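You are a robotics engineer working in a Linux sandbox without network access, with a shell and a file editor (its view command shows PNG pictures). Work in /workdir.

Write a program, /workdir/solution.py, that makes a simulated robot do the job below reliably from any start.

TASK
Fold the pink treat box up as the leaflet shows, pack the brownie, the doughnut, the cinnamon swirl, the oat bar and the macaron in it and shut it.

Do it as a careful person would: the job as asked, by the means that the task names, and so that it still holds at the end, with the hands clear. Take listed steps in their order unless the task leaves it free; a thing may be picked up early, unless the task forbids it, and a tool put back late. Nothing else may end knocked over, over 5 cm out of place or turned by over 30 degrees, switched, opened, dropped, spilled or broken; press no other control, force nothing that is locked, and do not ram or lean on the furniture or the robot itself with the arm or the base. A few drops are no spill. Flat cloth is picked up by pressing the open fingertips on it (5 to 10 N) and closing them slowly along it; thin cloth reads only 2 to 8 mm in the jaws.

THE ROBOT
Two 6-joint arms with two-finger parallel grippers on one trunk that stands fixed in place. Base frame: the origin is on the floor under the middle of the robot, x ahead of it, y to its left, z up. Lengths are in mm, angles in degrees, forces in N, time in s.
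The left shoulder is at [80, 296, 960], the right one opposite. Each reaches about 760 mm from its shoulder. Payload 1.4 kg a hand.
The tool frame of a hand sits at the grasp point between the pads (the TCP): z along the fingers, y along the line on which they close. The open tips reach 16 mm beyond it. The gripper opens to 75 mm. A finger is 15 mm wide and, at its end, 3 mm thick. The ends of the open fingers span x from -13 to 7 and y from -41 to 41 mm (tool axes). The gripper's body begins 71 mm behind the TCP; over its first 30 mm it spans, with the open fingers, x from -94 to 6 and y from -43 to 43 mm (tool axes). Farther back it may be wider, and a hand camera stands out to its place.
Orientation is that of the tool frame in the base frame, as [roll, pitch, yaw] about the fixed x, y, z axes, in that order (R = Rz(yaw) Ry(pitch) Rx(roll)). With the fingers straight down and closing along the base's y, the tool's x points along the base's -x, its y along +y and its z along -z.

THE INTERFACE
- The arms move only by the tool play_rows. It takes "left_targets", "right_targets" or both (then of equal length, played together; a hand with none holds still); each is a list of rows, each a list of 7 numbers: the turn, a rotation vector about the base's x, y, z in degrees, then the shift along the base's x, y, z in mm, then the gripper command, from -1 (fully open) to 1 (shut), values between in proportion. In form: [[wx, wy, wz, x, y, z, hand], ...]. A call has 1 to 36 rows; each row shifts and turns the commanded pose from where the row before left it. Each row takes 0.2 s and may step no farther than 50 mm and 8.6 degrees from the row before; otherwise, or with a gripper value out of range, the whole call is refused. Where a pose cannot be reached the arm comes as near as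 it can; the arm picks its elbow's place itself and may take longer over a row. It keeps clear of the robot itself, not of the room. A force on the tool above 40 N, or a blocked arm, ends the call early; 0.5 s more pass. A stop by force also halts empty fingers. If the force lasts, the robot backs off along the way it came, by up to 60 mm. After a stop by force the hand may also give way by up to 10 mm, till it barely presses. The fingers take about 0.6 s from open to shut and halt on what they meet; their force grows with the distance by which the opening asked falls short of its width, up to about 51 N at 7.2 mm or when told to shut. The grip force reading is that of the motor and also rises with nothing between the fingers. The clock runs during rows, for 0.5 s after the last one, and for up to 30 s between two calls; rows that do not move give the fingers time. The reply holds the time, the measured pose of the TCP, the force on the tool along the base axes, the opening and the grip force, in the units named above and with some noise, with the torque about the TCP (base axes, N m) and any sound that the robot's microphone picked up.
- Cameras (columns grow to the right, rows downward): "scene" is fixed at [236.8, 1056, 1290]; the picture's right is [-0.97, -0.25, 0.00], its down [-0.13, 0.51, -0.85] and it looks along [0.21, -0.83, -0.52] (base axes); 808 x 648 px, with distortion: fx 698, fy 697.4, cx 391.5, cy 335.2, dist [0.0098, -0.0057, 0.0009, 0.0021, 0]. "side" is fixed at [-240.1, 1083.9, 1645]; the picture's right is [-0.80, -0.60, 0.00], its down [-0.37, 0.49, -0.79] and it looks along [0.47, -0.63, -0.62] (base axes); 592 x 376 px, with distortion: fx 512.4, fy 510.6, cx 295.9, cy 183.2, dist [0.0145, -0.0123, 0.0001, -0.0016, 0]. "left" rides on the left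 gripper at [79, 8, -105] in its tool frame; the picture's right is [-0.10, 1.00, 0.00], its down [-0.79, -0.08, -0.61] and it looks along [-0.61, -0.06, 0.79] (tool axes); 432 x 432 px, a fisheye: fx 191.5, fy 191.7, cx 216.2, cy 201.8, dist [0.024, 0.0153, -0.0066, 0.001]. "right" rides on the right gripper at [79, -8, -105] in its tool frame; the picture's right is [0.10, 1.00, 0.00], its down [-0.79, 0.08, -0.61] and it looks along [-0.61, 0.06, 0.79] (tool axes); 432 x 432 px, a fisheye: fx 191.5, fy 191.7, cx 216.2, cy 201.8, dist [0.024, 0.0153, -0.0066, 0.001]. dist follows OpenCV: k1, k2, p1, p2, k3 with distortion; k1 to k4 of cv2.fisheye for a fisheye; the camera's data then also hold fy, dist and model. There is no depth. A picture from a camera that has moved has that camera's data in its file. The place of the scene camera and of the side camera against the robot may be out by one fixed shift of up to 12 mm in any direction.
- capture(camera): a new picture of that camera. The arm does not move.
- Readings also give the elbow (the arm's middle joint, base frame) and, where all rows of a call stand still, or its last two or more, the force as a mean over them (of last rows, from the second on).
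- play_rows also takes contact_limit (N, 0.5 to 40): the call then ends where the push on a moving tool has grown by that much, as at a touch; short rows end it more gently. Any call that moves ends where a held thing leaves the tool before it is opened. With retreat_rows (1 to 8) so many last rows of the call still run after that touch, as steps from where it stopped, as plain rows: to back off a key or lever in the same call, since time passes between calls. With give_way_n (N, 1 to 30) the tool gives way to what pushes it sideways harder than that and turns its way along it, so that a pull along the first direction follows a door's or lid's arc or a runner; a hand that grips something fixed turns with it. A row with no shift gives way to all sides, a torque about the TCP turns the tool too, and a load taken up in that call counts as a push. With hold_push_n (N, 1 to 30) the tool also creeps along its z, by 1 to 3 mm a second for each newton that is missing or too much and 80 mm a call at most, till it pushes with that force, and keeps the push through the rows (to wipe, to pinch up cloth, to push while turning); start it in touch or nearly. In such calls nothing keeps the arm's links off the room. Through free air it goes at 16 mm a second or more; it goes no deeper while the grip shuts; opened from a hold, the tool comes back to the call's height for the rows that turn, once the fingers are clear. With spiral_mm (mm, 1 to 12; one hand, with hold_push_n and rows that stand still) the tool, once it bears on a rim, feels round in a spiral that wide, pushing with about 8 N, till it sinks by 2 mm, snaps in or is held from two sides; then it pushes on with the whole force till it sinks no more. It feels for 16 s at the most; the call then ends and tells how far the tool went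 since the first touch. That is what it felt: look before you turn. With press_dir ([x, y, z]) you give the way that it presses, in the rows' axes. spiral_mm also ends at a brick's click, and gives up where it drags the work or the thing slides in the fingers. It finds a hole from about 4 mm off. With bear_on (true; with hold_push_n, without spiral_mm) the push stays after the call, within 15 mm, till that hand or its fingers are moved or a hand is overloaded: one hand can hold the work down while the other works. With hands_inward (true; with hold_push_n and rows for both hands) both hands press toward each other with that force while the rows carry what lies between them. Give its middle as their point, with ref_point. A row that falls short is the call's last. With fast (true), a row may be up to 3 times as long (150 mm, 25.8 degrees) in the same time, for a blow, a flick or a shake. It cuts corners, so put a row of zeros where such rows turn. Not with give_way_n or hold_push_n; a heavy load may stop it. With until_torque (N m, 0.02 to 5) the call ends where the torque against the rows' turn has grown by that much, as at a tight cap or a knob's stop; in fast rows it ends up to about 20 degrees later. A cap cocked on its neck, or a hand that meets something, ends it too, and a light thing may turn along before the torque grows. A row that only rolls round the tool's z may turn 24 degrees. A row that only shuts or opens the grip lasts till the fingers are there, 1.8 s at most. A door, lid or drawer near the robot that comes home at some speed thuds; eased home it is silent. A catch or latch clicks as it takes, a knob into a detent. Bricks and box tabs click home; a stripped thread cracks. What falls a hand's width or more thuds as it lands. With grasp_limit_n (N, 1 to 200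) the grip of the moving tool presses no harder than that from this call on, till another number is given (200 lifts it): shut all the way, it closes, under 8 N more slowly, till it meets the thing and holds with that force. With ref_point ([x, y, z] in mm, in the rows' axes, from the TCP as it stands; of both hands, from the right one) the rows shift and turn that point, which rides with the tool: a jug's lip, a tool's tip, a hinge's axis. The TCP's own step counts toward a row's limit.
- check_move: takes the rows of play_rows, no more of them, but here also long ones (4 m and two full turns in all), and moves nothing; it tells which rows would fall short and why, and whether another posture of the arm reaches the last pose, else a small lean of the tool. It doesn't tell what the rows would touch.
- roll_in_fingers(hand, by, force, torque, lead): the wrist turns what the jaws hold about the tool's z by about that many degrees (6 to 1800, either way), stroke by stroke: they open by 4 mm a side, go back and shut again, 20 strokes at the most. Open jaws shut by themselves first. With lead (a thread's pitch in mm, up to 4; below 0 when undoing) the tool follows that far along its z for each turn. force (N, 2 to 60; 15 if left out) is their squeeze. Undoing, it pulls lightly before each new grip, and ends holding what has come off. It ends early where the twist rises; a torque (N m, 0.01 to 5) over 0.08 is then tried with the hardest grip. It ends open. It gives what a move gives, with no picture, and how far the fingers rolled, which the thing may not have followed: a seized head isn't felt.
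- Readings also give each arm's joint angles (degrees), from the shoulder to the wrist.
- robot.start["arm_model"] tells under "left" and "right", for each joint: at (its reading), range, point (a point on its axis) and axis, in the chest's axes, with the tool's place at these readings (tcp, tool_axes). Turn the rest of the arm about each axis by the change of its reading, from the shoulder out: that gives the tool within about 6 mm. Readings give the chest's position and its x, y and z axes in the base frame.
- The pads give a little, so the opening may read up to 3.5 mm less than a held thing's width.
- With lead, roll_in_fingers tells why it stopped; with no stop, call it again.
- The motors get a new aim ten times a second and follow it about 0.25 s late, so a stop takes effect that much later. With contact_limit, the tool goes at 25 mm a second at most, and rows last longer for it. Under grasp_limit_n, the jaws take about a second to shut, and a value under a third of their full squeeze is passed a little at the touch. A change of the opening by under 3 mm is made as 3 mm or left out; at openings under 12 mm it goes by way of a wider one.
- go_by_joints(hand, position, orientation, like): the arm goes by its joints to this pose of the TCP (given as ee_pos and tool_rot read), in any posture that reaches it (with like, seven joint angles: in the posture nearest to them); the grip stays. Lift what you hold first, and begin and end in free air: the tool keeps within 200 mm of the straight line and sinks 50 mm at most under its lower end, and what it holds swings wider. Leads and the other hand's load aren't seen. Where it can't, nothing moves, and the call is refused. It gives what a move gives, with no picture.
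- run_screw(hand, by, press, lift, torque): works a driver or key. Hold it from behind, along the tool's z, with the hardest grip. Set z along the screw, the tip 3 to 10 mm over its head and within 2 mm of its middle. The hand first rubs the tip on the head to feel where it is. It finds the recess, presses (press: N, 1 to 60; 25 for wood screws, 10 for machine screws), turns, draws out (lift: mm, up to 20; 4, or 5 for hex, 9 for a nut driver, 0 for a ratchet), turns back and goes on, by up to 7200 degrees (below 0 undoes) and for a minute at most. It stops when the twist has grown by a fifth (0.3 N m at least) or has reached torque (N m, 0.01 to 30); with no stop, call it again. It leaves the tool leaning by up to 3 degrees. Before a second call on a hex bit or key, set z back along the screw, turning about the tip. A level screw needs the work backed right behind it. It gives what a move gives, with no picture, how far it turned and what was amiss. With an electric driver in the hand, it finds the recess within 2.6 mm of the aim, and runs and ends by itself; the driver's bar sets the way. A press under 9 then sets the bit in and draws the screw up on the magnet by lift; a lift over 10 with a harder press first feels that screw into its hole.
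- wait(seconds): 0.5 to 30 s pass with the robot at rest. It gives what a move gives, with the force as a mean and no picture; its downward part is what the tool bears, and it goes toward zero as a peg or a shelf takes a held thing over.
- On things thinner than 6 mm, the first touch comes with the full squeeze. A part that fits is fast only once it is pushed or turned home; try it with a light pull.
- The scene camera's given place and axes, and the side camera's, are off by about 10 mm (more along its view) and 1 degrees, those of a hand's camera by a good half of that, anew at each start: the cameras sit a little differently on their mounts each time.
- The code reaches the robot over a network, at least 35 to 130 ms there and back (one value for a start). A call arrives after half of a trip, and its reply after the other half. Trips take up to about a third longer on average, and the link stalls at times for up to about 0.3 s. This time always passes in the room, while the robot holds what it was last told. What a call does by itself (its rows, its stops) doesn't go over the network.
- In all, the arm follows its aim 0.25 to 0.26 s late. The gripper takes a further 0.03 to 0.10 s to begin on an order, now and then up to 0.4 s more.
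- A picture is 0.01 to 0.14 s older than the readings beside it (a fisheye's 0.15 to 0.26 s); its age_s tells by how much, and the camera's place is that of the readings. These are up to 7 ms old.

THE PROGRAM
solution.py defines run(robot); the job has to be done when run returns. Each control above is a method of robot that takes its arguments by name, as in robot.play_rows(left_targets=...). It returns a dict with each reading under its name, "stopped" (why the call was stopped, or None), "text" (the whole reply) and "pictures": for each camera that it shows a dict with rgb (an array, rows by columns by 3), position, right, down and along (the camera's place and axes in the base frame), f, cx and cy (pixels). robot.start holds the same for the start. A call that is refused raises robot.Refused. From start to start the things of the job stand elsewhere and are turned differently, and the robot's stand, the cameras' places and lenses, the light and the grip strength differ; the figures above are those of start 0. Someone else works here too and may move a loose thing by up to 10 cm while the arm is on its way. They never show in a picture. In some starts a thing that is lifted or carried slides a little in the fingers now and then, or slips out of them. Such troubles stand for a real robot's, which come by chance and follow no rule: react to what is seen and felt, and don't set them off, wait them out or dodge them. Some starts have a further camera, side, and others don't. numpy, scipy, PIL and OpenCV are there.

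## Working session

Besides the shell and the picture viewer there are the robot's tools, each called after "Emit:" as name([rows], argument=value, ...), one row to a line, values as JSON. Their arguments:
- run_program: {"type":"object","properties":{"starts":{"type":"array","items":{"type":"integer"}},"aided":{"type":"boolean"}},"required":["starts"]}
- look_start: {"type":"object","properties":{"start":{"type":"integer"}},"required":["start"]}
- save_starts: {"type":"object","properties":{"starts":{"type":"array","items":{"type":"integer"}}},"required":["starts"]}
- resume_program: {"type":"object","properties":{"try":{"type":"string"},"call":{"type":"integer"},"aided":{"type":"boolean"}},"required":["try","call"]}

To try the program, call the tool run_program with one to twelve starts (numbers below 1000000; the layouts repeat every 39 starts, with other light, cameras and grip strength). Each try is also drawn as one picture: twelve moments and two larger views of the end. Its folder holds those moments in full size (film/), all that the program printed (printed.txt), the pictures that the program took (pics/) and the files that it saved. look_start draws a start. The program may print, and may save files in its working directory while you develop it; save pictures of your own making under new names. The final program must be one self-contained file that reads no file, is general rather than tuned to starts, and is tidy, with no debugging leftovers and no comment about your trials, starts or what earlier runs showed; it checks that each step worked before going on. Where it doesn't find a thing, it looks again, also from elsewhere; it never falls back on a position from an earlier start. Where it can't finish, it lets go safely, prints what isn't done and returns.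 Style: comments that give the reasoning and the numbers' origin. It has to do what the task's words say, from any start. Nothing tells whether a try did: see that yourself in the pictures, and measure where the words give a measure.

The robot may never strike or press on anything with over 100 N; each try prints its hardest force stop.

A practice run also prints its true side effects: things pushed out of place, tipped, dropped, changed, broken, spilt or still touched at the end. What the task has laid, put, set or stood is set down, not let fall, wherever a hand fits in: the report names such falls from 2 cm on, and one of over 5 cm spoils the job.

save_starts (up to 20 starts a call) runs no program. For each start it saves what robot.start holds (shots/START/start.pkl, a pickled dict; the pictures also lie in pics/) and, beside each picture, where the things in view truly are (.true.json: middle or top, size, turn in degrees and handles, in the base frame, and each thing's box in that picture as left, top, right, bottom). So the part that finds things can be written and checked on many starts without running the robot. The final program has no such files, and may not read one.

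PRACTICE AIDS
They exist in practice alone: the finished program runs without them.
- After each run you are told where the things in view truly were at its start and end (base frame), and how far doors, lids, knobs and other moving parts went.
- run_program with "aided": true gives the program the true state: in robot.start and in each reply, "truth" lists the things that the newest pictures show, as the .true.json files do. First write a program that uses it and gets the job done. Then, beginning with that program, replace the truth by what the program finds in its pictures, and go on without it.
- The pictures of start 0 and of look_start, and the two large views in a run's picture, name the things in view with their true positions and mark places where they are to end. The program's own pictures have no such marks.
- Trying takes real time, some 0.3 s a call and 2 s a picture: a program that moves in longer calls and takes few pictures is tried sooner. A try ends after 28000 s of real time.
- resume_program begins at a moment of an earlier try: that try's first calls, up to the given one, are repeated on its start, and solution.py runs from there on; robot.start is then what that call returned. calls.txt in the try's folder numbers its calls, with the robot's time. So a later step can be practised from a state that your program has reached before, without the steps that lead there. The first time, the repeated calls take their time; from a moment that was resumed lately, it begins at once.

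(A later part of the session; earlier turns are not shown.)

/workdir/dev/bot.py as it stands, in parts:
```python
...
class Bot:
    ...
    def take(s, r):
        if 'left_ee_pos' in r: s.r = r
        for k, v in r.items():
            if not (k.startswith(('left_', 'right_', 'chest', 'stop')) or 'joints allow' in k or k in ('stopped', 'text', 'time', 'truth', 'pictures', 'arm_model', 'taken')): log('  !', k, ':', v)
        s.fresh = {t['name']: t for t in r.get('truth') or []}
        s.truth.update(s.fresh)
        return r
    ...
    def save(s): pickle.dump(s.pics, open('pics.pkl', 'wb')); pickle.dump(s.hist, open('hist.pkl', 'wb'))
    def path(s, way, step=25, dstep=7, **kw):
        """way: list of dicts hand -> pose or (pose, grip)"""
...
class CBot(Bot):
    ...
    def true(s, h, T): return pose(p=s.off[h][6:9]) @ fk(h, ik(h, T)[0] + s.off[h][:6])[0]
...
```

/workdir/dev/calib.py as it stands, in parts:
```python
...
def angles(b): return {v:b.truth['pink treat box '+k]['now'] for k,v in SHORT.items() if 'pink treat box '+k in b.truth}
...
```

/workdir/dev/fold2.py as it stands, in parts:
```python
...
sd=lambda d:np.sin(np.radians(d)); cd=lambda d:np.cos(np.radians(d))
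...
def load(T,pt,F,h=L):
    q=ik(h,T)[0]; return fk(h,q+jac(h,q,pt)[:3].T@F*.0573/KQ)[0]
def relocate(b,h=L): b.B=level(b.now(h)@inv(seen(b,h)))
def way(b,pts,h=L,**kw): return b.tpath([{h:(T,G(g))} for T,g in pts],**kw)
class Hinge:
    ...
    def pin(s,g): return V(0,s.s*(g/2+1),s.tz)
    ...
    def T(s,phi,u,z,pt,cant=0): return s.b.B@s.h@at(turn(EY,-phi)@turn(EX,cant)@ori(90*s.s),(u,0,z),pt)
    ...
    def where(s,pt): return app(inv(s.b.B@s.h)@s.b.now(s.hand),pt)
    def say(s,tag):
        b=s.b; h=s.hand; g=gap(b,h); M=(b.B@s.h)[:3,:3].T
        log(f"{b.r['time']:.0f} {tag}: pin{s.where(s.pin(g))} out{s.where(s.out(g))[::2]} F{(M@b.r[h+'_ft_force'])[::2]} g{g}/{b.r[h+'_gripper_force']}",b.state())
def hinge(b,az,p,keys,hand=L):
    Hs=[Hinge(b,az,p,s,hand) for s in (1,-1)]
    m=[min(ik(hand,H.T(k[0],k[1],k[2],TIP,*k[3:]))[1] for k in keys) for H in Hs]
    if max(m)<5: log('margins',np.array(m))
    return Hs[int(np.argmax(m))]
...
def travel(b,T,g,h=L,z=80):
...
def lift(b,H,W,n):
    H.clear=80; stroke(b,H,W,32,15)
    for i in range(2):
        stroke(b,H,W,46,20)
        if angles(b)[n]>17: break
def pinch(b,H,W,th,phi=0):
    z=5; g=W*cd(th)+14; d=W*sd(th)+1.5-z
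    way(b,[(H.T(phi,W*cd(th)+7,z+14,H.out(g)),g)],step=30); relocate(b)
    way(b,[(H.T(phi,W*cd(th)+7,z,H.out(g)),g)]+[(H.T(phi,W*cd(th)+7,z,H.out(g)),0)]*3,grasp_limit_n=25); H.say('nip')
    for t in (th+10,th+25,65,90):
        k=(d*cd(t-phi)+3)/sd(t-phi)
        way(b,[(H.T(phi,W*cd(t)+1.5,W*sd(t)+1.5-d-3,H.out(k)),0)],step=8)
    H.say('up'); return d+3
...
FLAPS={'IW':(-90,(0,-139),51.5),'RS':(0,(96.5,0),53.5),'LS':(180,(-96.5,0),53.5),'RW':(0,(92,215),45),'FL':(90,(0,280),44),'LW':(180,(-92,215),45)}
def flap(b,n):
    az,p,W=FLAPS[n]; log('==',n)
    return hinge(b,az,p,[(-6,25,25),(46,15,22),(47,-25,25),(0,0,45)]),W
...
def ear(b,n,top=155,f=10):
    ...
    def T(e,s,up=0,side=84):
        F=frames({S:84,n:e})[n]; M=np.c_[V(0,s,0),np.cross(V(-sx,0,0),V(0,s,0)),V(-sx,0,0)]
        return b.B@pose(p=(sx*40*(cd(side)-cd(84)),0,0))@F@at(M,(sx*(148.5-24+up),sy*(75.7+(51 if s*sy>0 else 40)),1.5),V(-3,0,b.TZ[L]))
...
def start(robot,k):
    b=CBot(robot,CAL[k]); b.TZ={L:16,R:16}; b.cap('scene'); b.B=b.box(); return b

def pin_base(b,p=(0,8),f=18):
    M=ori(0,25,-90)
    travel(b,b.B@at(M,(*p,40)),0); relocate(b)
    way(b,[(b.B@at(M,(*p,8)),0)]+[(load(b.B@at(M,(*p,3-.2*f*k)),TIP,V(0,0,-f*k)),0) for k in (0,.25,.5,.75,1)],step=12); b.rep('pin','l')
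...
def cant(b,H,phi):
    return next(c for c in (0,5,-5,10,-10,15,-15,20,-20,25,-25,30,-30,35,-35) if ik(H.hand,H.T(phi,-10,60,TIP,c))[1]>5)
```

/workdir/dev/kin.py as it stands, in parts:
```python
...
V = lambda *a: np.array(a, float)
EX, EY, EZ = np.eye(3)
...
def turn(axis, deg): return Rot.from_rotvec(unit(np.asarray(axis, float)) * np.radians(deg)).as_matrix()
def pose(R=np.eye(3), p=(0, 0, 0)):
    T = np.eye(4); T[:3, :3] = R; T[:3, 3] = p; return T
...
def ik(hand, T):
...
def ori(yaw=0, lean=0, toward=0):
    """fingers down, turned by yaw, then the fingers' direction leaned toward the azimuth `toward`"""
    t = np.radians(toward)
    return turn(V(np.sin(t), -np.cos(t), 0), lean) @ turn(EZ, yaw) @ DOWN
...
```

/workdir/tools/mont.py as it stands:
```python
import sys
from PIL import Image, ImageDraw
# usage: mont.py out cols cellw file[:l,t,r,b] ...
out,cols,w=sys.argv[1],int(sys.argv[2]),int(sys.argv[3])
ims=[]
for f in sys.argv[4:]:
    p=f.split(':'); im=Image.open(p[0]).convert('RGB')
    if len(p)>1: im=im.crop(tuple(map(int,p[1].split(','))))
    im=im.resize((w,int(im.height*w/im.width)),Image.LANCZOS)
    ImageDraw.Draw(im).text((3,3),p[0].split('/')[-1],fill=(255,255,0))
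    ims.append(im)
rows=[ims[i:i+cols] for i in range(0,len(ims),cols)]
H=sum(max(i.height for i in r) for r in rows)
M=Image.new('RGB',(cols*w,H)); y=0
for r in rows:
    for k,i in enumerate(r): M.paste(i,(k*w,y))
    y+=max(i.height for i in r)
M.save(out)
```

```bash
cd /workdir && cat dev/calib.py dev/cam.py solution.py tools/last.sh; cat runs/037_start1/log.txt | cut -c1-230; ls runs/037_start1 runs/037_start1/film
```

```text
from model import *
from bot import *
from scipy.optimize import least_squares
def solve_cal(h, pics):
    D=[]
    for p in pics:
        B=true_box(p); CB,m=fit_camera(p,inv(cam_pose(p))@B,{})
        D.append((ik(h,p['meas'][h])[0],B@inv(CB),inv(p['meas'][h])@cam_pose(p)))
    def res(x):
        o=[]
        for q,C,M in D:
            Cp=pose(p=x[6:9])@fk(h,q+x[:6])[0]@pose(p=x[9:12])@M@twist(np.r_[x[12:15],0,0,0])
            o+=[*(rotvec(C[:3,:3]@Cp[:3,:3].T)/.3),*(C[:3,3]-Cp[:3,3])]
        return np.r_[o,x/V(1,1,1,3,3,3,8,8,8,5,5,5,.5,.5,.5)]
    r=least_squares(res,np.zeros(15),loss='soft_l1')
    return r.x, r.fun[:-15].reshape(-1,6), np.sqrt(np.diag(np.linalg.inv(r.jac.T@r.jac)))
def mount(b,p):
    h=p['cam']; x=b.off[h]
    return pose(p=x[9:12])@inv(p['meas'][h])@cam_pose(p)@twist(np.r_[x[12:15],0,0,0])
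def angles(b): return {v:b.truth['pink treat box '+k]['now'] for k,v in SHORT.items() if 'pink treat box '+k in b.truth}
def seen(b,h='left'):
    """tool pose in the blank's frame, from the hand camera"""
    p=b.cap(h); M=mount(b,p)
    CB,m=fit_camera(p,inv(b.now(h)@M)@b.box(),angles(b),(8,5,3,3))
    return inv(M@CB)
def level(T,z=740): return pose(turn(EZ,np.degrees(np.arctan2(T[1,0],T[0,0]))),V(T[0,3],T[1,3],z))
def calibrate(robot):
    b=Bot(robot); C=pose(p=b.box()[:3,3])
    for yaw,lean,tw,p in [(0,0,0,(-20,30,150)),(80,0,0,(0,-40,110)),(80,30,0,(40,40,80)),(0,30,90,(0,120,80)),(0,30,-90,(0,-50,80)),(-80,25,180,(-20,60,90)),(-90,25,0,(60,80,80)),(-90,0,0,(0,20,50))]:
        b.go('left',C@at(ori(yaw,lean,tw),p),step=40); b.take(robot.wait(seconds=.5)); b.cap('left')
    b.go('left',at(ori(0),(330,420,950)),step=40); home=b.cmd['right']
    for yaw,lean,tw,p in [(50,0,0,(-40,-230,130)),(110,0,0,(0,-220,110)),(60,25,60,(0,-120,110)),(100,25,0,(30,-190,90)),(10,25,130,(-70,-130,90)),(60,35,60,(-40,-40,40))]:
        b.go('right',C@at(ori(yaw,lean,tw),p),step=40); b.take(robot.wait(seconds=.5)); b.cap('right')
    b.go('right',home,step=40); cal={}
    for h in MOUNT:
        cal[h],e,s=solve_cal(h,[p for p in b.pics if p['cam']==h]); log(h,cal[h].round(2).tolist(),np.abs(e).max(0))
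    b.__class__=CBot; b.off=cal
    return b
from kin import *
import cv2
def cam_pose(p):
    R = np.c_[p['right'], p['down'], p['along']]
    u, _, vt = np.linalg.svd(R)
    return pose(u @ vt, p['position'])
def project(p, P):
    """camera-frame points -> pixels"""
    P = np.asarray(P, float); x, y, z = P[..., 0], P[..., 1], P[..., 2]; k = p['dist']
    if p['model'] == 'fisheye':
        r = np.hypot(x, y) + 1e-9; t = np.arctan2(r, z); t2 = t * t
        s = t * (1 + t2 * (k[0] + t2 * (k[1] + t2 * (k[2] + t2 * k[3])))) / r
        a, b = x * s, y * s
    else:
        z = np.maximum(z, 1); x, y = x / z, y / z; r2 = np.minimum(x * x + y * y, 2)
        s = 1 + r2 * (k[0] + r2 * (k[1] + r2 * k[4]))
        a = x * s + 2 * k[2] * x * y + k[3] * (r2 + 2 * x * x); b = y * s + k[2] * (r2 + 2 * y * y) + 2 * k[3] * x * y
    return np.stack([p['cx'] + p['f'] * a, p['cy'] + p['fy'] * b], -1)
def rays(p, uv):
    uv = np.asarray(uv, float).reshape(-1, 1, 2); K = np.array([[p['f'], 0, p['cx']], [0, p['fy'], p['cy']], [0, 0, 1]])
    n = (cv2.fisheye.undistortPoints if p['model'] == 'fisheye' else cv2.undistortPoints)(uv, K, np.asarray(p['dist'], float))[:, 0]
    d = np.c_[n, np.ones(len(n))]; return d / np.linalg.norm(d, axis=1, keepdims=True)
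def rectify(p, CB, x0, x1, y0, y1, z, s=1.):
    """CB: frame -> camera. picture: x to the right, y up"""
    X, Y = np.meshgrid(np.arange(x0, x1, 1 / s), np.arange(y1, y0, -1 / s))
    uv = project(p, app(CB, np.stack([X, Y, X * 0 + z], -1))).astype(np.float32)
    return cv2.remap(p['rgb'], uv[..., 0], uv[..., 1], cv2.INTER_CUBIC)
def true_box(p):
    b = p['truth']['pink treat box']; return pose(turn(EZ, b['yaw']), V(b['centre'][0], b['centre'][1], 740))
def save(f, im): cv2.imwrite(f, np.ascontiguousarray(im[..., ::-1]) if im.ndim == 3 else im)
import sys; sys.path.insert(0,'/workdir/dev')
from fold2 import *
def run(robot):
    b=start(robot,1)
    H,W=flap(b,'IW'); lift(b,H,W,'IW')
    side(b,'RS'); side(b,'LS')
    for n in ('LFE','RFE','RBE','LBE'): ear(b,n)
    b.cap('scene'); front(b); b.save()
#!/bin/bash
# print log of last run; montage of the last N pictures matching filter: last.sh N width filter
cd /workdir; d=$(ls -d runs/* | tail -1); cut -c1-220 $d/log.txt | uniq -w 8; tail -5 $d/printed.txt; n=${1:-1}; python3 tools/mont.py out/a.png $(( n>4 ? 4 : n )) ${2:-640} $(ls $d/pics/*${3:-scene}*.png | tail -$n)
== IW
8 bite: pin[-6.7 -0.8  0.6] out[49.3 -1.8] F[ 2.2 21.7] g55.0/11.6 box 395,228,742,-2,t0 
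11 top: pin[-5.4 -0.2  1.5] out[40.1 29.6] F[ 1.8 19. ] g52.4/14.8 box 395,228,742,-2,t0 WT=10 IW=26
12 let go: pin[-9.  -1.1 14.6] out[53.2 54.3] F[ 0.9 -1.6] g72.8/0.1 box 395,229,742,-2,t0 IW=7
20 bite: pin[-7.3 -2.   0.5] out[49. -2.] F[ 4.5 22.7] g55.4/17.0 box 395,227,742,-2,t0 IW=7
24 top: pin[-2.   1.   5.1] out[30.  38.3] F[ 1.2 14.1] g45.1/15.9 box 395,228,742,-2,t0 WT=8 IW=50
26 let go: pin[-5.  -0.3 17.1] out[40.3 64.9] F[-0.  -1.9] g64.8/0.1 box 395,229,742,-2,t0 IW=20
== RS
37 bite: pin[-10.5  -0.8  -0.6] out[50.7 -3. ] F[ 3.1 20. ] g60.3/15.8 box 396,228,741,-2,t0 IW=20 RS=1
40 top: pin[-5.9  0.1  0.3] out[31.1 22.8] F[-1.  14.8] g42.3/0.1 box 394,229,741,-2,t0 IW=20 RS=10
42 let go: pin[-9.5 -0.4 15.1] out[43.6 48.7] F[ 1.3 -1.2] g61.9/0.1 box 393,229,742,-3,t0 IW=20 RS=10
50 bite: pin[-10.2  -1.2  -0.7] out[49.3 -3.3] F[ 4.3 21.4] g58.5/16.2 box 393,229,741,-3,t0 IW=20 RS=11
53 top: pin[-2.9  0.6  7.1] out[26.5 38.3] F[ 0.3 10.2] g41.9/14.0 box 388,230,741,-2,t0 IW=20 RS=60
55 let go: pin[-6.9 -0.7 19.6] out[36.4 64.8] F[ 1.  -0.9] g61.6/0.0 box 388,229,742,-2,t0 IW=20 RS=26
64 nip: pin[ 9.6 -1.3 12.2] out[38.9 12.4] F[ 1.6 13.1] g28.3/20.7 box 385,229,741,-2,t0 IW=20 RS=36
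70 up: pin[-4.3 -1.2 34.2] out[-0.8 34.2] F[2.9 4.8] g2.5/21.9 box 385,229,741,-2,t0 IW=20 RS=88
72 over: pin[-22.6  -1.6  24.8] out[-20.   27.1] F[-0.3  2.5] g2.5/22.2 box 388,228,742,-2,t0 IW=20 RS=132
75 free: pin[-39.9  -1.3  33. ] out[35.3 33.6] F[-2.2 -0.3] g74.2/0.0 box 389,226,742,-2,t0 IW=20 RS=67
77 pin: pin[-45.3   0.1   1.4] out[29.6  7.6] F[ 1.1 16.7] g74.1/0.1 box 389,226,741,-2,t0 IW=20 RS=67
81 flat: pin[-34.7   2.3   1.9] out[-14.1  10.5] F[1.2 6.3] g21.3/0.1 box 380,227,741,-2,t0 IW=20 RS=110
89 rest: pin[-29.1   1.2  30. ] out[41.3 34.3] F[-2.3  0.3] g69.6/0.1 box 375,227,742,-1,t0 IW=20 RS=69
== LS
margins [0.5 2.6]
97 bite: pin[ 2.4 -0.  -0.6] out[58.9 -2.5] F[ 1.3 29.1] g55.6/15.1 box 372,227,741,-1,t0 IW=20 RS=69
100 top: pin[ 2.7 -0.3  2.4] out[39.4 23.8] F[-1.2 15.9] g41.5/0.0 box 373,227,741,-1,t0 IW=20 LS=8 RS=68
102 let go: pin[-2.8  0.7 13.9] out[49.9 46.6] F[-2.1 -2.1] g61.0/0.1 box 373,227,742,-1,t0 IW=20 LS=8 RS=68
108 bite: pin[ 1.4 -0.2 -0.8] out[58.5 -2.6] F[ 6.2 30.8] g56.1/16.3 box 370,227,741,-2,t0 IW=20 LS=8 RS=68
112 top: pin[ 5.5 -0.7  6.1] out[37.8 39.3] F[-0.2 11.2] g45.4/16.3 box 370,227,741,-2,t0 IW=20 LS=58 RS=68
114 let go: pin[-0.1  0.7 16.5] out[46.2 64.2] F[-1.  -1.8] g65.5/0.1 box 368,227,742,-2,t0 IW=20 LS=26 RS=68
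122 nip: pin[6.7 0.6 6.6] out[44.7  6.7] F[ 2.1 17.3] g37.0/21.0 box 370,227,741,-2,t0 IW=20 LS=28 RS=68
128 up: pin[-4.2  0.5 33.1] out[-0.7 33.1] F[-1.1  5.9] g2.5/20.7 box 371,226,741,-1,t0 IW=20 LS=88 RS=68
131 over: pin[-24.    0.6  25.3] out[-21.4  27.7] F[2.4 3. ] g2.5/23.2 box 371,226,741,-1,t0 IW=20 LS=131 RS=68
134 free: pin[-39.4   0.9  32.5] out[35.2 32.7] F[-2.2 -0.7] g73.6/0.1 box 369,227,742,-1,t0 IW=20 LS=66 RS=68
136 pin: pin[-40.6  -1.1   1.3] out[33.3  8.6] F[ 0.5 23. ] g73.3/0.1 box 369,227,741,-1,t0 IW=20 LS=66 RS=68
140 flat: pin[-25.4  -3.3   3.3] out[-9.6 11.5] F[0.9 5.1] g16.9/0.3 box 375,227,741,-1,t0 IW=20 LS=117 RS=68
147 rest: pin[-25.3   1.4  29.5] out[45.8 33.5] F[-1.6 -0.9] g70.2/0.1 box 381,227,742,-1,t0 IW=20 LS=69 RS=68
== LFE [ 31.3 -58.8]
box 376,229,742,2,t0 FW=1 IW=20 LFE=78 LS=69 RS=68
== RFE [-57.1   8.2]
box 382,235,742,-1,t0 FW=1 IW=20 LFE=78 RFE=77 LS=69 RS=69
== RBE [ 28.2 -57.2]
box 386,231,742,1,t0 RFE=77 RBE=79 LS=68 RS=69
== LBE [-60.7  28.9]
box 386,228,742,-1,t0 LFE=78 LBE=79 RBE=79 LS=69 RS=69
218.2 pin: l p[386.7 244.2 755.8] e[ -1.2 -10.5  13.5] r[-4.   1.2  1.7] F[ 1.8  3.1 20.6] g0.0 | box 387,228,741,-1,t0 LFE=78 RFE=77 LBE=79 RBE=79 LS=69 RS=69 
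margins [  3.  -16.5]
228 under: pin[81.3 -2.2 26.1] out[82.2 25.5] F[6.1 2.3] g0.0/38.8 box 386,228,741,-1,t0 WT=10 IW=46 RFE=77 LBE=79 RBE=79 LS=69 RS=69
229 arc 51: pin[59.6 -2.7 50. ] out[60.5 49.5] F[6.2 0.5] g0.0/39.3 box 386,228,741,-1,t0 FW=23 WT=11 IW=45 LFE=78 LBE=79 RBE=79 LS=69 RS=69
230 arc 78: pin[21.6 -1.6 71.8] out[22.5 71.2] F[4.4 2.9] g0.0/39.4 box 386,228,741,-1,t0 FW=64 WT=7 IW=33 LFE=78 RFE=78 LBE=79 RBE=79 RS=68
232 arc 106: pin[-16.5  -1.2  72.5] out[-15.7  72. ] F[4.9 1.7] g0.0/38.9 box 386,228,741,-1,t0 FW=96 WT=6 IW=31 LFE=104 RFE=104 LBE=79 RBE=79 RS=67
233 roll 150: pin[-25.3  -1.2  71. ] out[-15.9  65.7] F[7.1 2.7] g9.8/0.0 box 386,228,741,-1,t0 FW=99 WT=9 IW=36 LFE=117 RFE=116 LBE=79 RBE=79 RS=66
234 roll 170: pin[-36.2  -1.1  68. ] out[-8.6 54.3] F[5.  5.8] g29.8/0.1 box 386,228,741,-1,t0 FW=102 WT=12 IW=44 LFE=125 RFE=124 LBE=79 RBE=79 RS=64
236 roll 190: pin[-45.4   0.8  59.9] out[-1.6 45.5] F[-3.1  7.2] g45.1/1.3 box 386,228,741,-1,t0 FW=107 WT=15 IW=55 LFE=143 RFE=143 LBE=79 RBE=79 RS=63
237 roll 210: pin[-46.6   2.4  54.4] out[-1.3 47. ] F[-0.4 13.4] g44.9/0.0 box 386,228,741,-1,t0 FW=110 WT=19 IW=57 LFE=154 RFE=154 LBE=79 RBE=79 RS=62
239 shut 38: pin[-43.7   2.4  42.5] out[-4.6 39. ] F[0.9 7.3] g38.2/1.5 box 386,228,741,-1,t0 FW=112 WT=22 IW=82 LFE=163 LBE=79 RBE=79 LS=59 RS=59
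STOP stopped in row 3 (right hand): the held thing left the tool; the commanded pose 
240 shut 28: pin[-37.4   2.9  37.7] out[-10.1  35.5] F[1.8 3.6] g26.4/3.0 box 386,228,741,-1,t0 FW=113 WT=19 IW=110 LFE=170 LBE=79 RBE=79 LS=56 RS=56
STOP stopped in row 3 (right hand): the held thing left the tool; the commanded pose 
242 shut 18: pin[-19.5   3.2  30.3] out[-0.7 29.8] F[0.6 1.1] g17.8/1.9 box 387,232,741,-1,t0 FW=89 WT=14 IW=145 LFE=150 RFE=150 LBE=78 LS=55 RS=55
243 shut 8: pin[-9.8  3.9 20.6] out[-0.6 20.6] F[0.3 4.8] g8.2/2.7 box 387,232,741,-1,t0 FW=90 WT=22 IW=154 LFE=121 RFE=121 LBE=78 LS=55 RS=55
245 off: pin[-26.5  -3.3  74.4] out[23.6 65.8] F[-2.7 -0.7] g49.9/0.7 box 384,227,745,-2,t3 FW=67 WT=6 IW=74 LFE=96 RFE=96 LBE=78 LS=55 RS=55 BW=3
runs/037_start1:
calls.txt
film
film.png
hist.pkl
log.txt
pics
pics.pkl
printed.txt
solution.py

runs/037_start1/film:
00_0s.png
01_12s.png
02_37s.png
03_55s.png
04_75s.png
05_95s.png
06_122s.png
07_147s.png
08_173s.png
09_210s.png
10_237s.png
11_246s.png
```

```bash
cd /workdir && sed -n 1,90p runs/037_start1/calls.txt | cut -c1-150; ls shots/1 shots/1/pics; python -c "
import json;d=json.load(open('shots/1/pics/'+[f for f in __import__('os').listdir('shots/1/pics') if 'scene.true' in f][0]));
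for t in (d if isinstance(d,list) else d.get('things',d)): print(t)" | cut -c1-420
```

```text
1 0.1 s capture
2 2.2 s play_rows
3 2.3 s capture
4 4.4 s play_rows
5 6.0 s play_rows
6 7.6 s play_rows
7 10.8 s play_rows
8 12.4 s play_rows
9 14.9 s play_rows
10 15.0 s capture
11 17.1 s play_rows
12 18.7 s play_rows
13 20.3 s play_rows
14 23.7 s play_rows
15 25.5 s play_rows
16 31.4 s play_rows
17 31.4 s capture
18 33.5 s play_rows
19 35.3 s play_rows
20 36.8 s play_rows
21 39.5 s play_rows
22 41.5 s play_rows
23 44.3 s play_rows
24 44.4 s capture
25 46.5 s play_rows
26 48.3 s play_rows
27 49.7 s play_rows
28 53.3 s play_rows
29 55.4 s play_rows
30 57.4 s play_rows
31 57.5 s capture
32 63.7 s play_rows
33 65.0 s play_rows
34 66.8 s play_rows
35 68.5 s play_rows
36 69.8 s play_rows
37 72.2 s play_rows
38 75.0 s play_rows
39 75.1 s capture
40 77.4 s play_rows
41 81.1 s play_rows
42 85.7 s wait
43 88.7 s play_rows
44 92.3 s play_rows
45 92.4 s capture
46 94.7 s play_rows
47 95.9 s play_rows
48 97.3 s play_rows
49 99.9 s play_rows
50 101.5 s play_rows
51 103.5 s play_rows
52 103.6 s capture
53 105.7 s play_rows
54 106.9 s play_rows
55 108.3 s play_rows
56 112.2 s play_rows
57 114.0 s play_rows
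58 116.0 s play_rows
59 116.1 s capture
60 122.4 s play_rows
61 123.7 s play_rows
62 125.3 s play_rows
63 126.8 s play_rows
64 128.5 s play_rows
65 130.9 s play_rows
66 133.7 s play_rows
67 133.8 s capture
68 135.9 s play_rows
69 139.5 s play_rows
70 144.1 s wait
71 147.1 s play_rows
72 155.0 s play_rows
73 156.8 s play_rows
74 156.9 s capture
75 158.9 s play_rows
76 163.6 s play_rows
77 167.2 s play_rows
78 171.0 s play_rows
79 171.1 s capture
80 173.2 s play_rows
81 177.8 s play_rows
82 181.5 s play_rows
83 186.3 s play_rows
84 186.4 s capture
85 188.5 s play_rows
86 193.2 s play_rows
87 196.8 s play_rows
88 202.7 s play_rows
89 202.8 s capture
90 205.1 s play_rows
shots/1:
pics
start.pkl

shots/1/pics:
000_left.json
000_left.png
000_left.true.json
000_right.json
000_right.png
000_right.true.json
000_scene.json
000_scene.png
000_scene.true.json
000_side.json
000_side.png
000_side.true.json
{'name': 'pink treat box', 'centre': [395.0, 230.0, 741.0], 'size': [193.0, 158.0, 3.0], 'yaw': -2.0, 'tilt': 0, 'foot_top_z': [740.0, 743.0], 'box': [292, 380, 469, 456]}
{'name': 'brownie', 'centre': [275.0, -77.0, 766.0], 'size': [50.0, 50.0, 28.0], 'yaw': -86.0, 'tilt': 0, 'foot_top_z': [752.0, 780.0], 'box': [508, 319, 543, 346]}
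{'name': 'pink treat box inside', 'top': [395.0, 232.0, 743.0], 'size': [166.0, 121.0], 'yaw': -2.0}
{'name': 'doughnut', 'centre': [359.0, -76.0, 763.0], 'size': [52.0, 52.0, 23.0], 'yaw': -90.0, 'tilt': 3, 'foot_top_z': [750.0, 776.0], 'box': [459, 317, 491, 337]}
{'name': 'cinnamon swirl', 'centre': [445.0, -76.0, 763.0], 'size': [54.0, 54.0, 22.0], 'yaw': -50.0, 'tilt': 0, 'foot_top_z': [752.0, 774.0], 'box': [413, 313, 441, 332]}
{'name': 'oat bar', 'centre': [299.0, -180.0, 763.0], 'size': [75.0, 40.0, 22.0], 'yaw': -3.0, 'tilt': 0, 'foot_top_z': [752.0, 774.0], 'box': [504, 299, 551, 323]}
{'name': 'macaron', 'centre': [419.0, -179.0, 764.0], 'size': [43.0, 43.0, 24.0], 'yaw': -90.0, 'tilt': 0, 'foot_top_z': [752.0, 776.0], 'box': [447, 293, 473, 311]}
{'name': 'pink treat box front wall', 'centre': [391.0, 124.0, 741.0], 'moves': 'turns', 'axis': [-1.0, 0.04, 0.0], 'pivot': [392.0, 151.0, 741.0], 'now': -0.0, 'shut_open': [90.0, 0.0], 'box': [347, 367, 483, 404]}
{'name': 'pink treat box wall top', 'centre': [390.0, 95.0, 741.0], 'moves': 'turns', 'axis': [-1.0, 0.04, 0.0], 'pivot': [390.0, 98.0, 741.0], 'now': -0.0, 'shut_open': [90.0, 0.0], 'box': [365, 366, 481, 388]}
{'name': 'pink treat box left front ear', 'centre': [268.0, 130.0, 741.0], 'handles': [[278.0, 107.0, 741.0]], 'moves': 'turns', 'axis': [-1.0, 0.04, 0.0], 'pivot': [269.0, 160.0, 741.0], 'now': -0.0, 'shut_open': [90.0, 0.0], 'box': [470, 387, 512, 410]}
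{'name': 'pink treat box left side', 'centre': [272.0, 235.0, 741.0], 'moves': 'turns', 'axis': [0.04, 1.0, 0.0], 'pivot': [299.0, 234.0, 741.0], 'now': 0.0, 'shut_open': [90.0, 0.0], 'box': [427, 404, 504, 463]}
{'name': 'pink treat box inner wall', 'centre': [389.0, 65.0, 741.0], 'handles': [[388.0, 47.0, 741.0]], 'moves': 'turns', 'axis': [-1.0, 0.04, 0.0], 'pivot': [390.0, 91.0, 741.0], 'now': -0.0, 'shut_open': [90.0, 0.0], 'box': [366, 354, 491, 387]}
{'name': 'pink treat box right front ear', 'centre': [514.0, 120.0, 741.0], 'handles': [[509.0, 98.0, 741.0]], 'moves': 'turns', 'axis': [-1.0, 0.04, 0.0], 'pivot': [516.0, 149.0, 741.0], 'now': -0.0, 'shut_open': [90.0, 0.0], 'box': [316, 362, 361, 381]}
{'name': 'pink treat box right side', 'centre': [518.0, 225.0, 741.0], 'moves': 'turns', 'axis': [-0.04, -1.0, 0.0], 'pivot': [492.0, 226.0, 741.0], 'now': 0.0, 'shut_open': [90.0, 0.0], 'box': [260, 375, 346, 426]}
{'name': 'pink treat box back wall', 'centre': [400.0, 336.0, 741.0], 'moves': 'turns', 'axis': [1.0, -0.04, 0.0], 'pivot': [399.0, 309.0, 741.0], 'now': -0.0, 'shut_open': [90.0, 0.0], 'box': [271, 426, 426, 476]}
{'name': 'pink treat box left back ear', 'centre': [277.0, 340.0, 741.0], 'handles': [[288.0, 362.0, 741.0]], 'moves': 'turns', 'axis': [1.0, -0.04, 0.0], 'pivot': [275.0, 311.0, 741.0], 'now': 0.0, 'shut_open': [90.0, 0.0], 'box': [410, 454, 464, 485]}
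```

View /workdir/runs/037_start1/film.png

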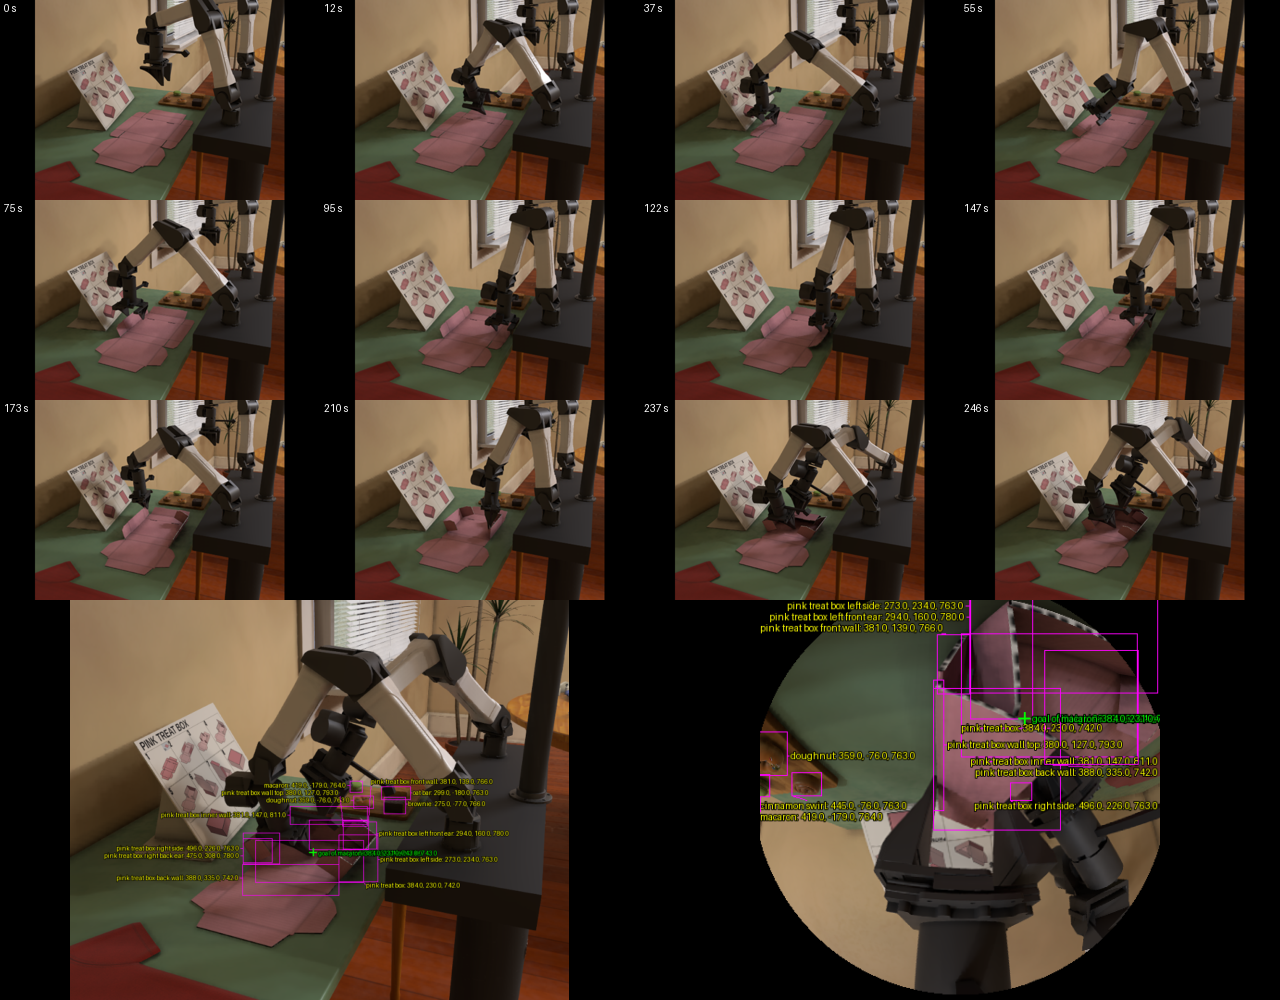

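```bash
cd /workdir && python -c "
import json;d=json.load(open('shots/1/pics/000_scene.true.json'));
for t in (d if isinstance(d,list) else d.get('things',d))[16:]: print(t)" | cut -c1-420; ls out | head -50
```

```text
a.png
b.png
l.png
m0.png
m1.png
m2.png
m3.png
t0.png
t1.png
```

```bash
cd /workdir
cat >> dev/fold2.py <<'E'
e2=lambda a:V(cd(a),sd(a))
def front2(b,L1=60):
    pin_base(b)
    H=hinge(b,-90,(0,-79),[(-35,120,5),(-35,-20,75),(0,0,15,20)],R); p=H.pin(0)
    travel(b,H.T(-35,125,40,p),0,R); relocate(b,R)
    way(b,[(H.T(-35,u,z,p),0) for u,z in ((122,7),(101,7),(92,22),(68,32))],R,step=10); H.say('under')
    way(b,[(H.T(-35,*(r*e2(a)+(0,1.5)),p),0) for a,r in ((35,74),(45,74),(55,75),(65,82),(75,90),(85,96),(92,98))],R); H.say('arc')
    for th,ab,r,phi,g in [(75,135,43,-30,0),(75,155,41,-20,20),(78,175,39,-10,60),(82,195,37,0,70),(86,215,36,0,70),(90,235,36,0,60)]:
        u,z=L1*e2(th)+(r+60-L1)*e2(ab)+(0,1.5)
        way(b,[(H.T(phi,u,z,H.pin(g),cant(b,H,phi)),g)],R,step=6,dstep=4); H.say(f'roll {ab} {u:.0f},{z:.0f}')
    b.cap('scene')
    for z,g in [(26,38),(20,28),(17,18),(17,8),(17,0)]:
        way(b,[(H.T(0,3-g/2-3*(g<10),z,TIP,cant(b,H,0)),g)]*2,R,step=6,dstep=4); H.say(f'shut {g}')
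    b.cap('scene'); b.cap('left')
    way(b,[(H.T(0,-3,17,TIP,cant(b,H,0)),50)]*3+[(H.T(-10,-3,75,TIP,cant(b,H,0)),50)],R); H.say('off'); b.cap('scene')
E
cat > solution.py <<'E'
import sys; sys.path.insert(0,'/workdir/dev')
from fold2 import *
def run(robot):
    b=start(robot,1)
    front2(b); b.save()
E
```

```text
(no output)
```

Emit:
resume_program(try="034_start1", call=137, aided=true)

```text
start 1: the program ran to its end; ended at 308 s after 24 calls; force stops 0; side effects: treat box is still touched; treat box inner is still touched; picture: runs/038_start1/film.png
truly, at the start (base frame, mm): pink treat box middle [395.0, 230.0, 741.0], turned -2.0 degrees; brownie middle [275.0, -77.0, 766.0], turned -86.0 degrees; pink treat box inside top [395.0, 232.0, 743.0], turned -2.0 degrees; doughnut middle [359.0, -76.0, 763.0], turned -90.0 degrees; cinnamon swirl middle [445.0, -76.0, 763.0], turned -50.0 degrees; oat bar middle [299.0, -180.0, 763.0], turned -3.0 degrees; macaron middle [419.0, -179.0, 764.0], turned -90.0 degrees; pink treat box front wall middle [391.0, 124.0, 741.0], turned to -0.0 degrees (shut 90.0, open 0.0); pink treat box wall top middle [390.0, 95.0, 741.0], turned to -0.0 degrees (shut 90.0, open 0.0); pink treat box left front ear middle [268.0, 130.0, 741.0], turned to -0.0 degrees (shut 90.0, open 0.0); pink treat box left side middle [272.0, 235.0, 741.0], turned to 0.0 degrees (shut 90.0, open 0.0); pink treat box inner wall middle [389.0, 65.0, 741.0], turned to -0.0 degrees (shut 90.0, open 0.0); pink treat box right front ear middle [514.0, 120.0, 741.0], turned to -0.0 degrees (shut 90.0, open 0.0); pink treat box right side middle [518.0, 225.0, 741.0], turned to 0.0 degrees (shut 90.0, open 0.0); pink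 treat box back wall middle [400.0, 336.0, 741.0], turned to -0.0 degrees (shut 90.0, open 0.0); pink treat box left back ear middle [277.0, 340.0, 741.0], turned to 0.0 degrees (shut 90.0, open 0.0)
truly, at the end (base frame, mm): pink treat box middle [379.0, 229.0, 741.0], turned 1.0 degrees; brownie middle [275.0, -77.0, 766.0], turned -86.0 degrees; pink treat box inside top [379.0, 230.0, 743.0], turned 1.0 degrees; doughnut middle [359.0, -76.0, 763.0], turned -90.0 degrees; cinnamon swirl middle [445.0, -76.0, 763.0], turned -50.0 degrees; oat bar middle [299.0, -180.0, 763.0], turned -3.0 degrees; macaron middle [419.0, -179.0, 764.0], turned -90.0 degrees; pink treat box inner wall middle [380.0, 143.0, 812.0], turned to 70.1 degrees (shut 90.0, open 0.0); pink treat box wall top middle [380.0, 124.0, 792.0], turned to 6.3 degrees (shut 90.0, open 0.0); pink treat box front wall middle [380.0, 137.0, 765.0], turned to 62.8 degrees (shut 90.0, open 0.0); pink treat box left front ear middle [307.0, 148.0, 773.0], turned to 82.9 degrees (shut 90.0, open 0.0); pink treat box back wall middle [377.0, 334.0, 742.0], turned to 0.0 degrees (shut 90.0, open 0.0); pink treat box right front ear middle [452.0, 151.0, 773.0], turned to 83.2 degrees (shut 90.0, open 0.0); pink treat box right back ear middle [450.0, 311.0, 772.0], turned to 79.3 degrees (shut 90.0, open 0.0); pink treat box left back ear middle [305.0, 309.0, 773.0], turned to 78.9 degrees (shut 90.0, open 0.0); pink treat box right side middle [480.0, 230.0, 768.0], turned to 80.4 degrees (shut 90.0, open 0.0)
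truly, parts that move: pink treat box front wall turns from 90 (shut) to 0 (open) degrees: -0 at the start, -0 to 90.8 on the way, 62.8 at the end; pink treat box wall top turns from 90 (shut) to 0 (open) degrees: -0 at the start, -0 to 19.2 on the way, 6.3 at the end; pink treat box left front ear turns from 90 (shut) to 0 (open) degrees: -0 at the start, -0 to 91.7 on the way, 82.9 at the end; pink treat box left side turns from 90 (shut) to 0 (open) degrees: 0 at the start, 0 to 79.8 on the way, 75.9 at the end; pink treat box inner wall turns from 90 (shut) to 0 (open) degrees: -0 at the start, -0 to 119 on the way, 70.1 at the end; pink treat box right front ear turns from 90 (shut) to 0 (open) degrees: -0 at the start, -0 to 91.6 on the way, 83.2 at the end; pink treat box right side turns from 90 (shut) to 0 (open) degrees: 0 at the start, 0 to 84.4 on the way, 80.4 at the end; pink treat box back wall turns from 90 (shut) to 0 (open) degrees: -0 at the start, -0 to -0 on the way, 0 at the end
```

```bash
cd /workdir && tools/last.sh 4 500 _
```

```text
280.0 pin: l p[380.9 248.2 755.9] e[ -0.6 -12.1  13.3] r[-4.3  1.3  1.4] F[ 0.   1.6 19.1] g0.0 | box 381,231,741,2,t0 FW=0 LFE=77 RFE=79 LBE=79 RBE=79 LS=80 RS=80 
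margins [  2. -19.]
288 under: pin[78.8  0.2 28.1] out[79.7 27.6] F[5.3 1.6] g0.0/44.3 box 381,231,741,2,t0 FW=2 WT=12 IW=46 RFE=79 LBE=79 RBE=79 LS=80 RS=80
290 arc: pin[ 0.9  0.3 99.3] out[ 1.7 98.7] F[ 4.8 -0.6] g0.0/44.5 box 381,231,741,2,t0 FW=70 WT=9 IW=36 RFE=84 LBE=79 RBE=79 LS=76 RS=77
292 roll 135 -15,90: pin[-15.9   0.7  95. ] out[-15.   94.5] F[4.3 1.8] g0.0/44.9 box 381,231,741,2,t0 FW=77 WT=11 IW=42 RFE=86 LBE=79 RBE=79 LS=76 RS=77
293 roll 155 -22,77: pin[-27.4   1.9  85. ] out[-7.9 77.1] F[4. 4.] g20.1/0.3 box 381,231,741,2,t0 FW=85 WT=12 IW=46 LFE=88 RFE=88 LBE=79 RBE=79 RS=77
294 roll 175 -26,64: pin[-36.9   2.1  73.9] out[22.6 60. ] F[3.3 5. ] g60.1/0.9 box 381,231,741,2,t0 FW=90 WT=10 IW=62 LFE=92 RFE=92 LBE=79 RBE=79 RS=77
296 roll 195 -27,51: pin[-37.8   3.8  63.3] out[33.3 60. ] F[-0.7  9.2] g70.2/0.0 box 381,231,741,2,t0 FW=90 WT=8 IW=83 LFE=90 RFE=90 LBE=79 RBE=79 RS=78
297 roll 215 -25,41: pin[-37.8   3.6  57.9] out[33.1 54. ] F[ 0.2 14.3] g70.0/0.0 box 381,231,741,2,t0 FW=91 WT=8 IW=87 LFE=92 RFE=92 LBE=79 RBE=79 RS=78
298 roll 235 -21,32: pin[-36.3   3.8  52.2] out[24.5 47.8] F[ 4.  18.4] g60.0/0.1 box 381,231,741,2,t0 FW=91 WT=10 IW=93 LFE=91 RFE=91 LBE=79 RBE=79 RS=80
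300 shut 38: pin[-36.1   3.3  45.2] out[ 3.4 45.2] F[ 4.5 21.2] g38.5/3.5 box 381,231,741,2,t0 FW=91 WT=12 IW=101 LFE=91 RFE=91 LBE=79 RBE=79 RS=81
302 shut 28: pin[-28.8   3.8  43.1] out[ 3.8 43.1] F[ 2.7 26.5] g31.6/20.9 box 381,231,741,2,t0 FW=91 WT=11 IW=109 LFE=91 RFE=91 LBE=79 RBE=79 RS=82
303 shut 18: pin[-21.7   3.9  40.9] out[ 4.6 40.6] F[ 6.1 27.6] g25.3/40.8 box 381,231,741,2,t0 FW=90 WT=12 IW=113 LFE=91 RFE=91 LBE=79 RBE=79 RS=83
304 shut 8: pin[-17.3   3.4  40.3] out[ 4.8 40.3] F[ 5.7 29.5] g21.1/58.0 box 381,231,741,2,t0 FW=90 WT=15 IW=115 LFE=91 RFE=91 LBE=79 RBE=79 RS=84
305 shut 0: pin[-13.2   3.9  40.9] out[ 5.6 40.7] F[ 3.8 28. ] g17.8/56.2 box 381,231,741,2,t0 FW=90 WT=18 IW=119 LFE=90 RFE=90 LBE=79 RBE=79 RS=84
307 off: pin[-27.2   0.5  76.3] out[22.5 67.7] F[-1.3 -0.7] g49.5/0.1 box 379,229,741,1,t0 FW=63 WT=6 IW=70 LFE=83 RFE=83 LBE=79 RBE=79 RS=80
```

View /workdir/out/a.png

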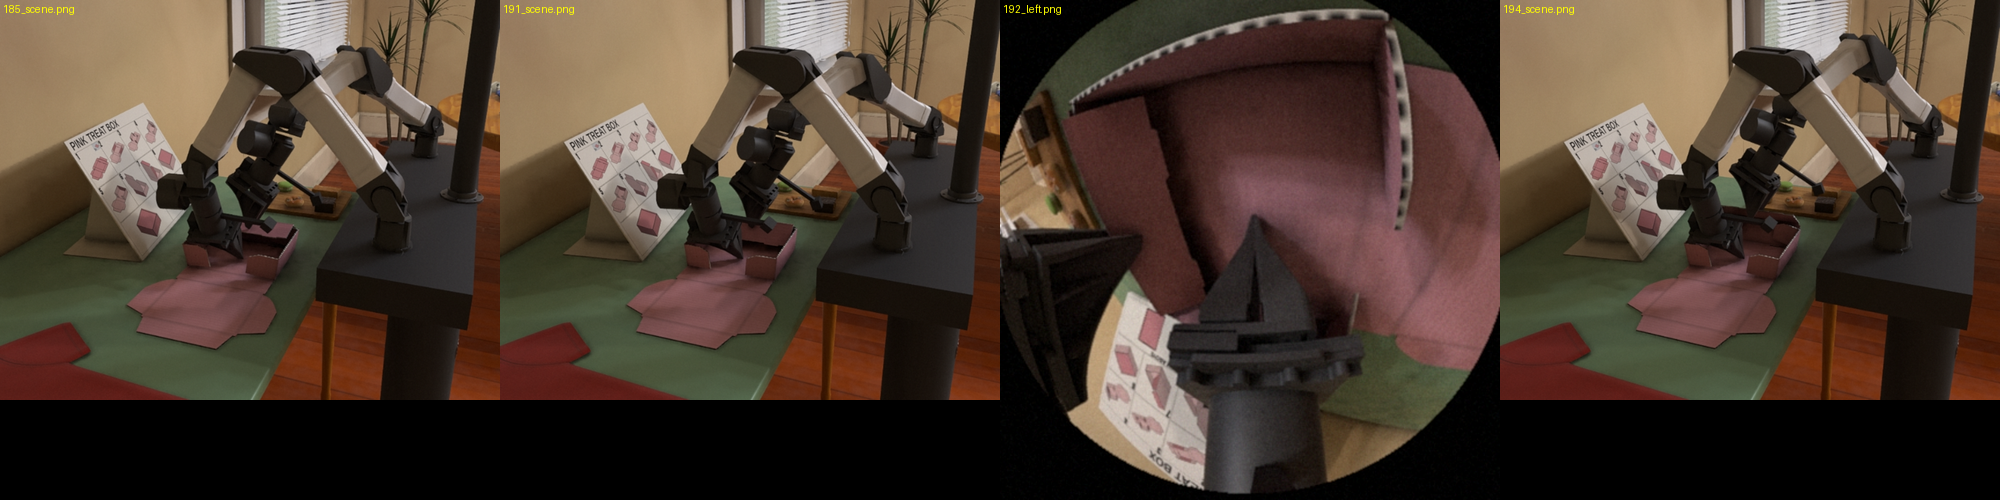

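```bash
cd /workdir
cat >> dev/fold2.py <<'E'
def overfold(b,H,W,d,top,phi=0,hold=6):
    pt=V(0,0,H.tz+W-d); c=H.where(pt)[0]
    way(b,[(H.T(x,c,1.5,pt),0) for x in np.linspace(phi,top-90,11)]); H.say('over')
    b.take(b.robot.wait(seconds=hold))
    way(b,[(H.T(x,c,2,pt),0) for x in np.linspace(top-90,-3,8)]+[(H.T(-3,c,2,pt),40)]*2+[(H.T(-3,c,35,pt),40)],dstep=8.4,grasp_limit_n=200); H.say('free')
def side(b,n):
    H,W=flap(b,n); lift(b,H,W,n)
    d=pinch(b,H,W,angles(b)[n]); overfold(b,H,W,d,155 if n=='RS' else 137)
def pin_base(b,f=18):
    p=V(0,0,16); relocate(b)
    M=turn(EY,2)@ori(-90,25,-90); p=V(7,np.sign(M[0,1])*37.5,16)
    travel(b,b.B@at(M,(-40,10,65),p),75); relocate(b)
    way(b,[(b.B@at(M,(x,10,z),p),75) for x,z in ((-40,25),(-23,12),(-23,8))]+[(load(b.B@at(M,(-23,10,3-.2*f*k),p),p,V(0,0,-f*k)),75) for k in (0,.25,.5,.75,1)],step=12); b.rep('pin','l')
FLAPS['WT']=(-90,(0,-132.3),58.2)
E
cat > solution.py <<'E'
import sys; sys.path.insert(0,'/workdir/dev')
from fold2 import *
def run(robot):
    b=start(robot,1)
    side(b,'RS'); side(b,'LS')
    H,W=flap(b,'WT'); lift(b,H,W,'WT')
    for n in ('LFE','RFE','RBE','LBE'): ear(b,n)
    b.cap('scene'); front2(b); b.save()
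E
python -c "
import sys; sys.path.insert(0,'dev')
from kin import *
M=turn(EY,2)@ori(-90,25,-90); print(M*10); print(ik('left',pose(M,(330,240,760))))"
```

```text
[[-0.1 10.  -0.3]
 [ 9.1  0.  -4.2]
 [-4.2 -0.3 -9.1]]
(array([ -6.1,  22.9, 133.3,  22.9, -25.1,  83.2]), np.float64(34.75755872118424))
```

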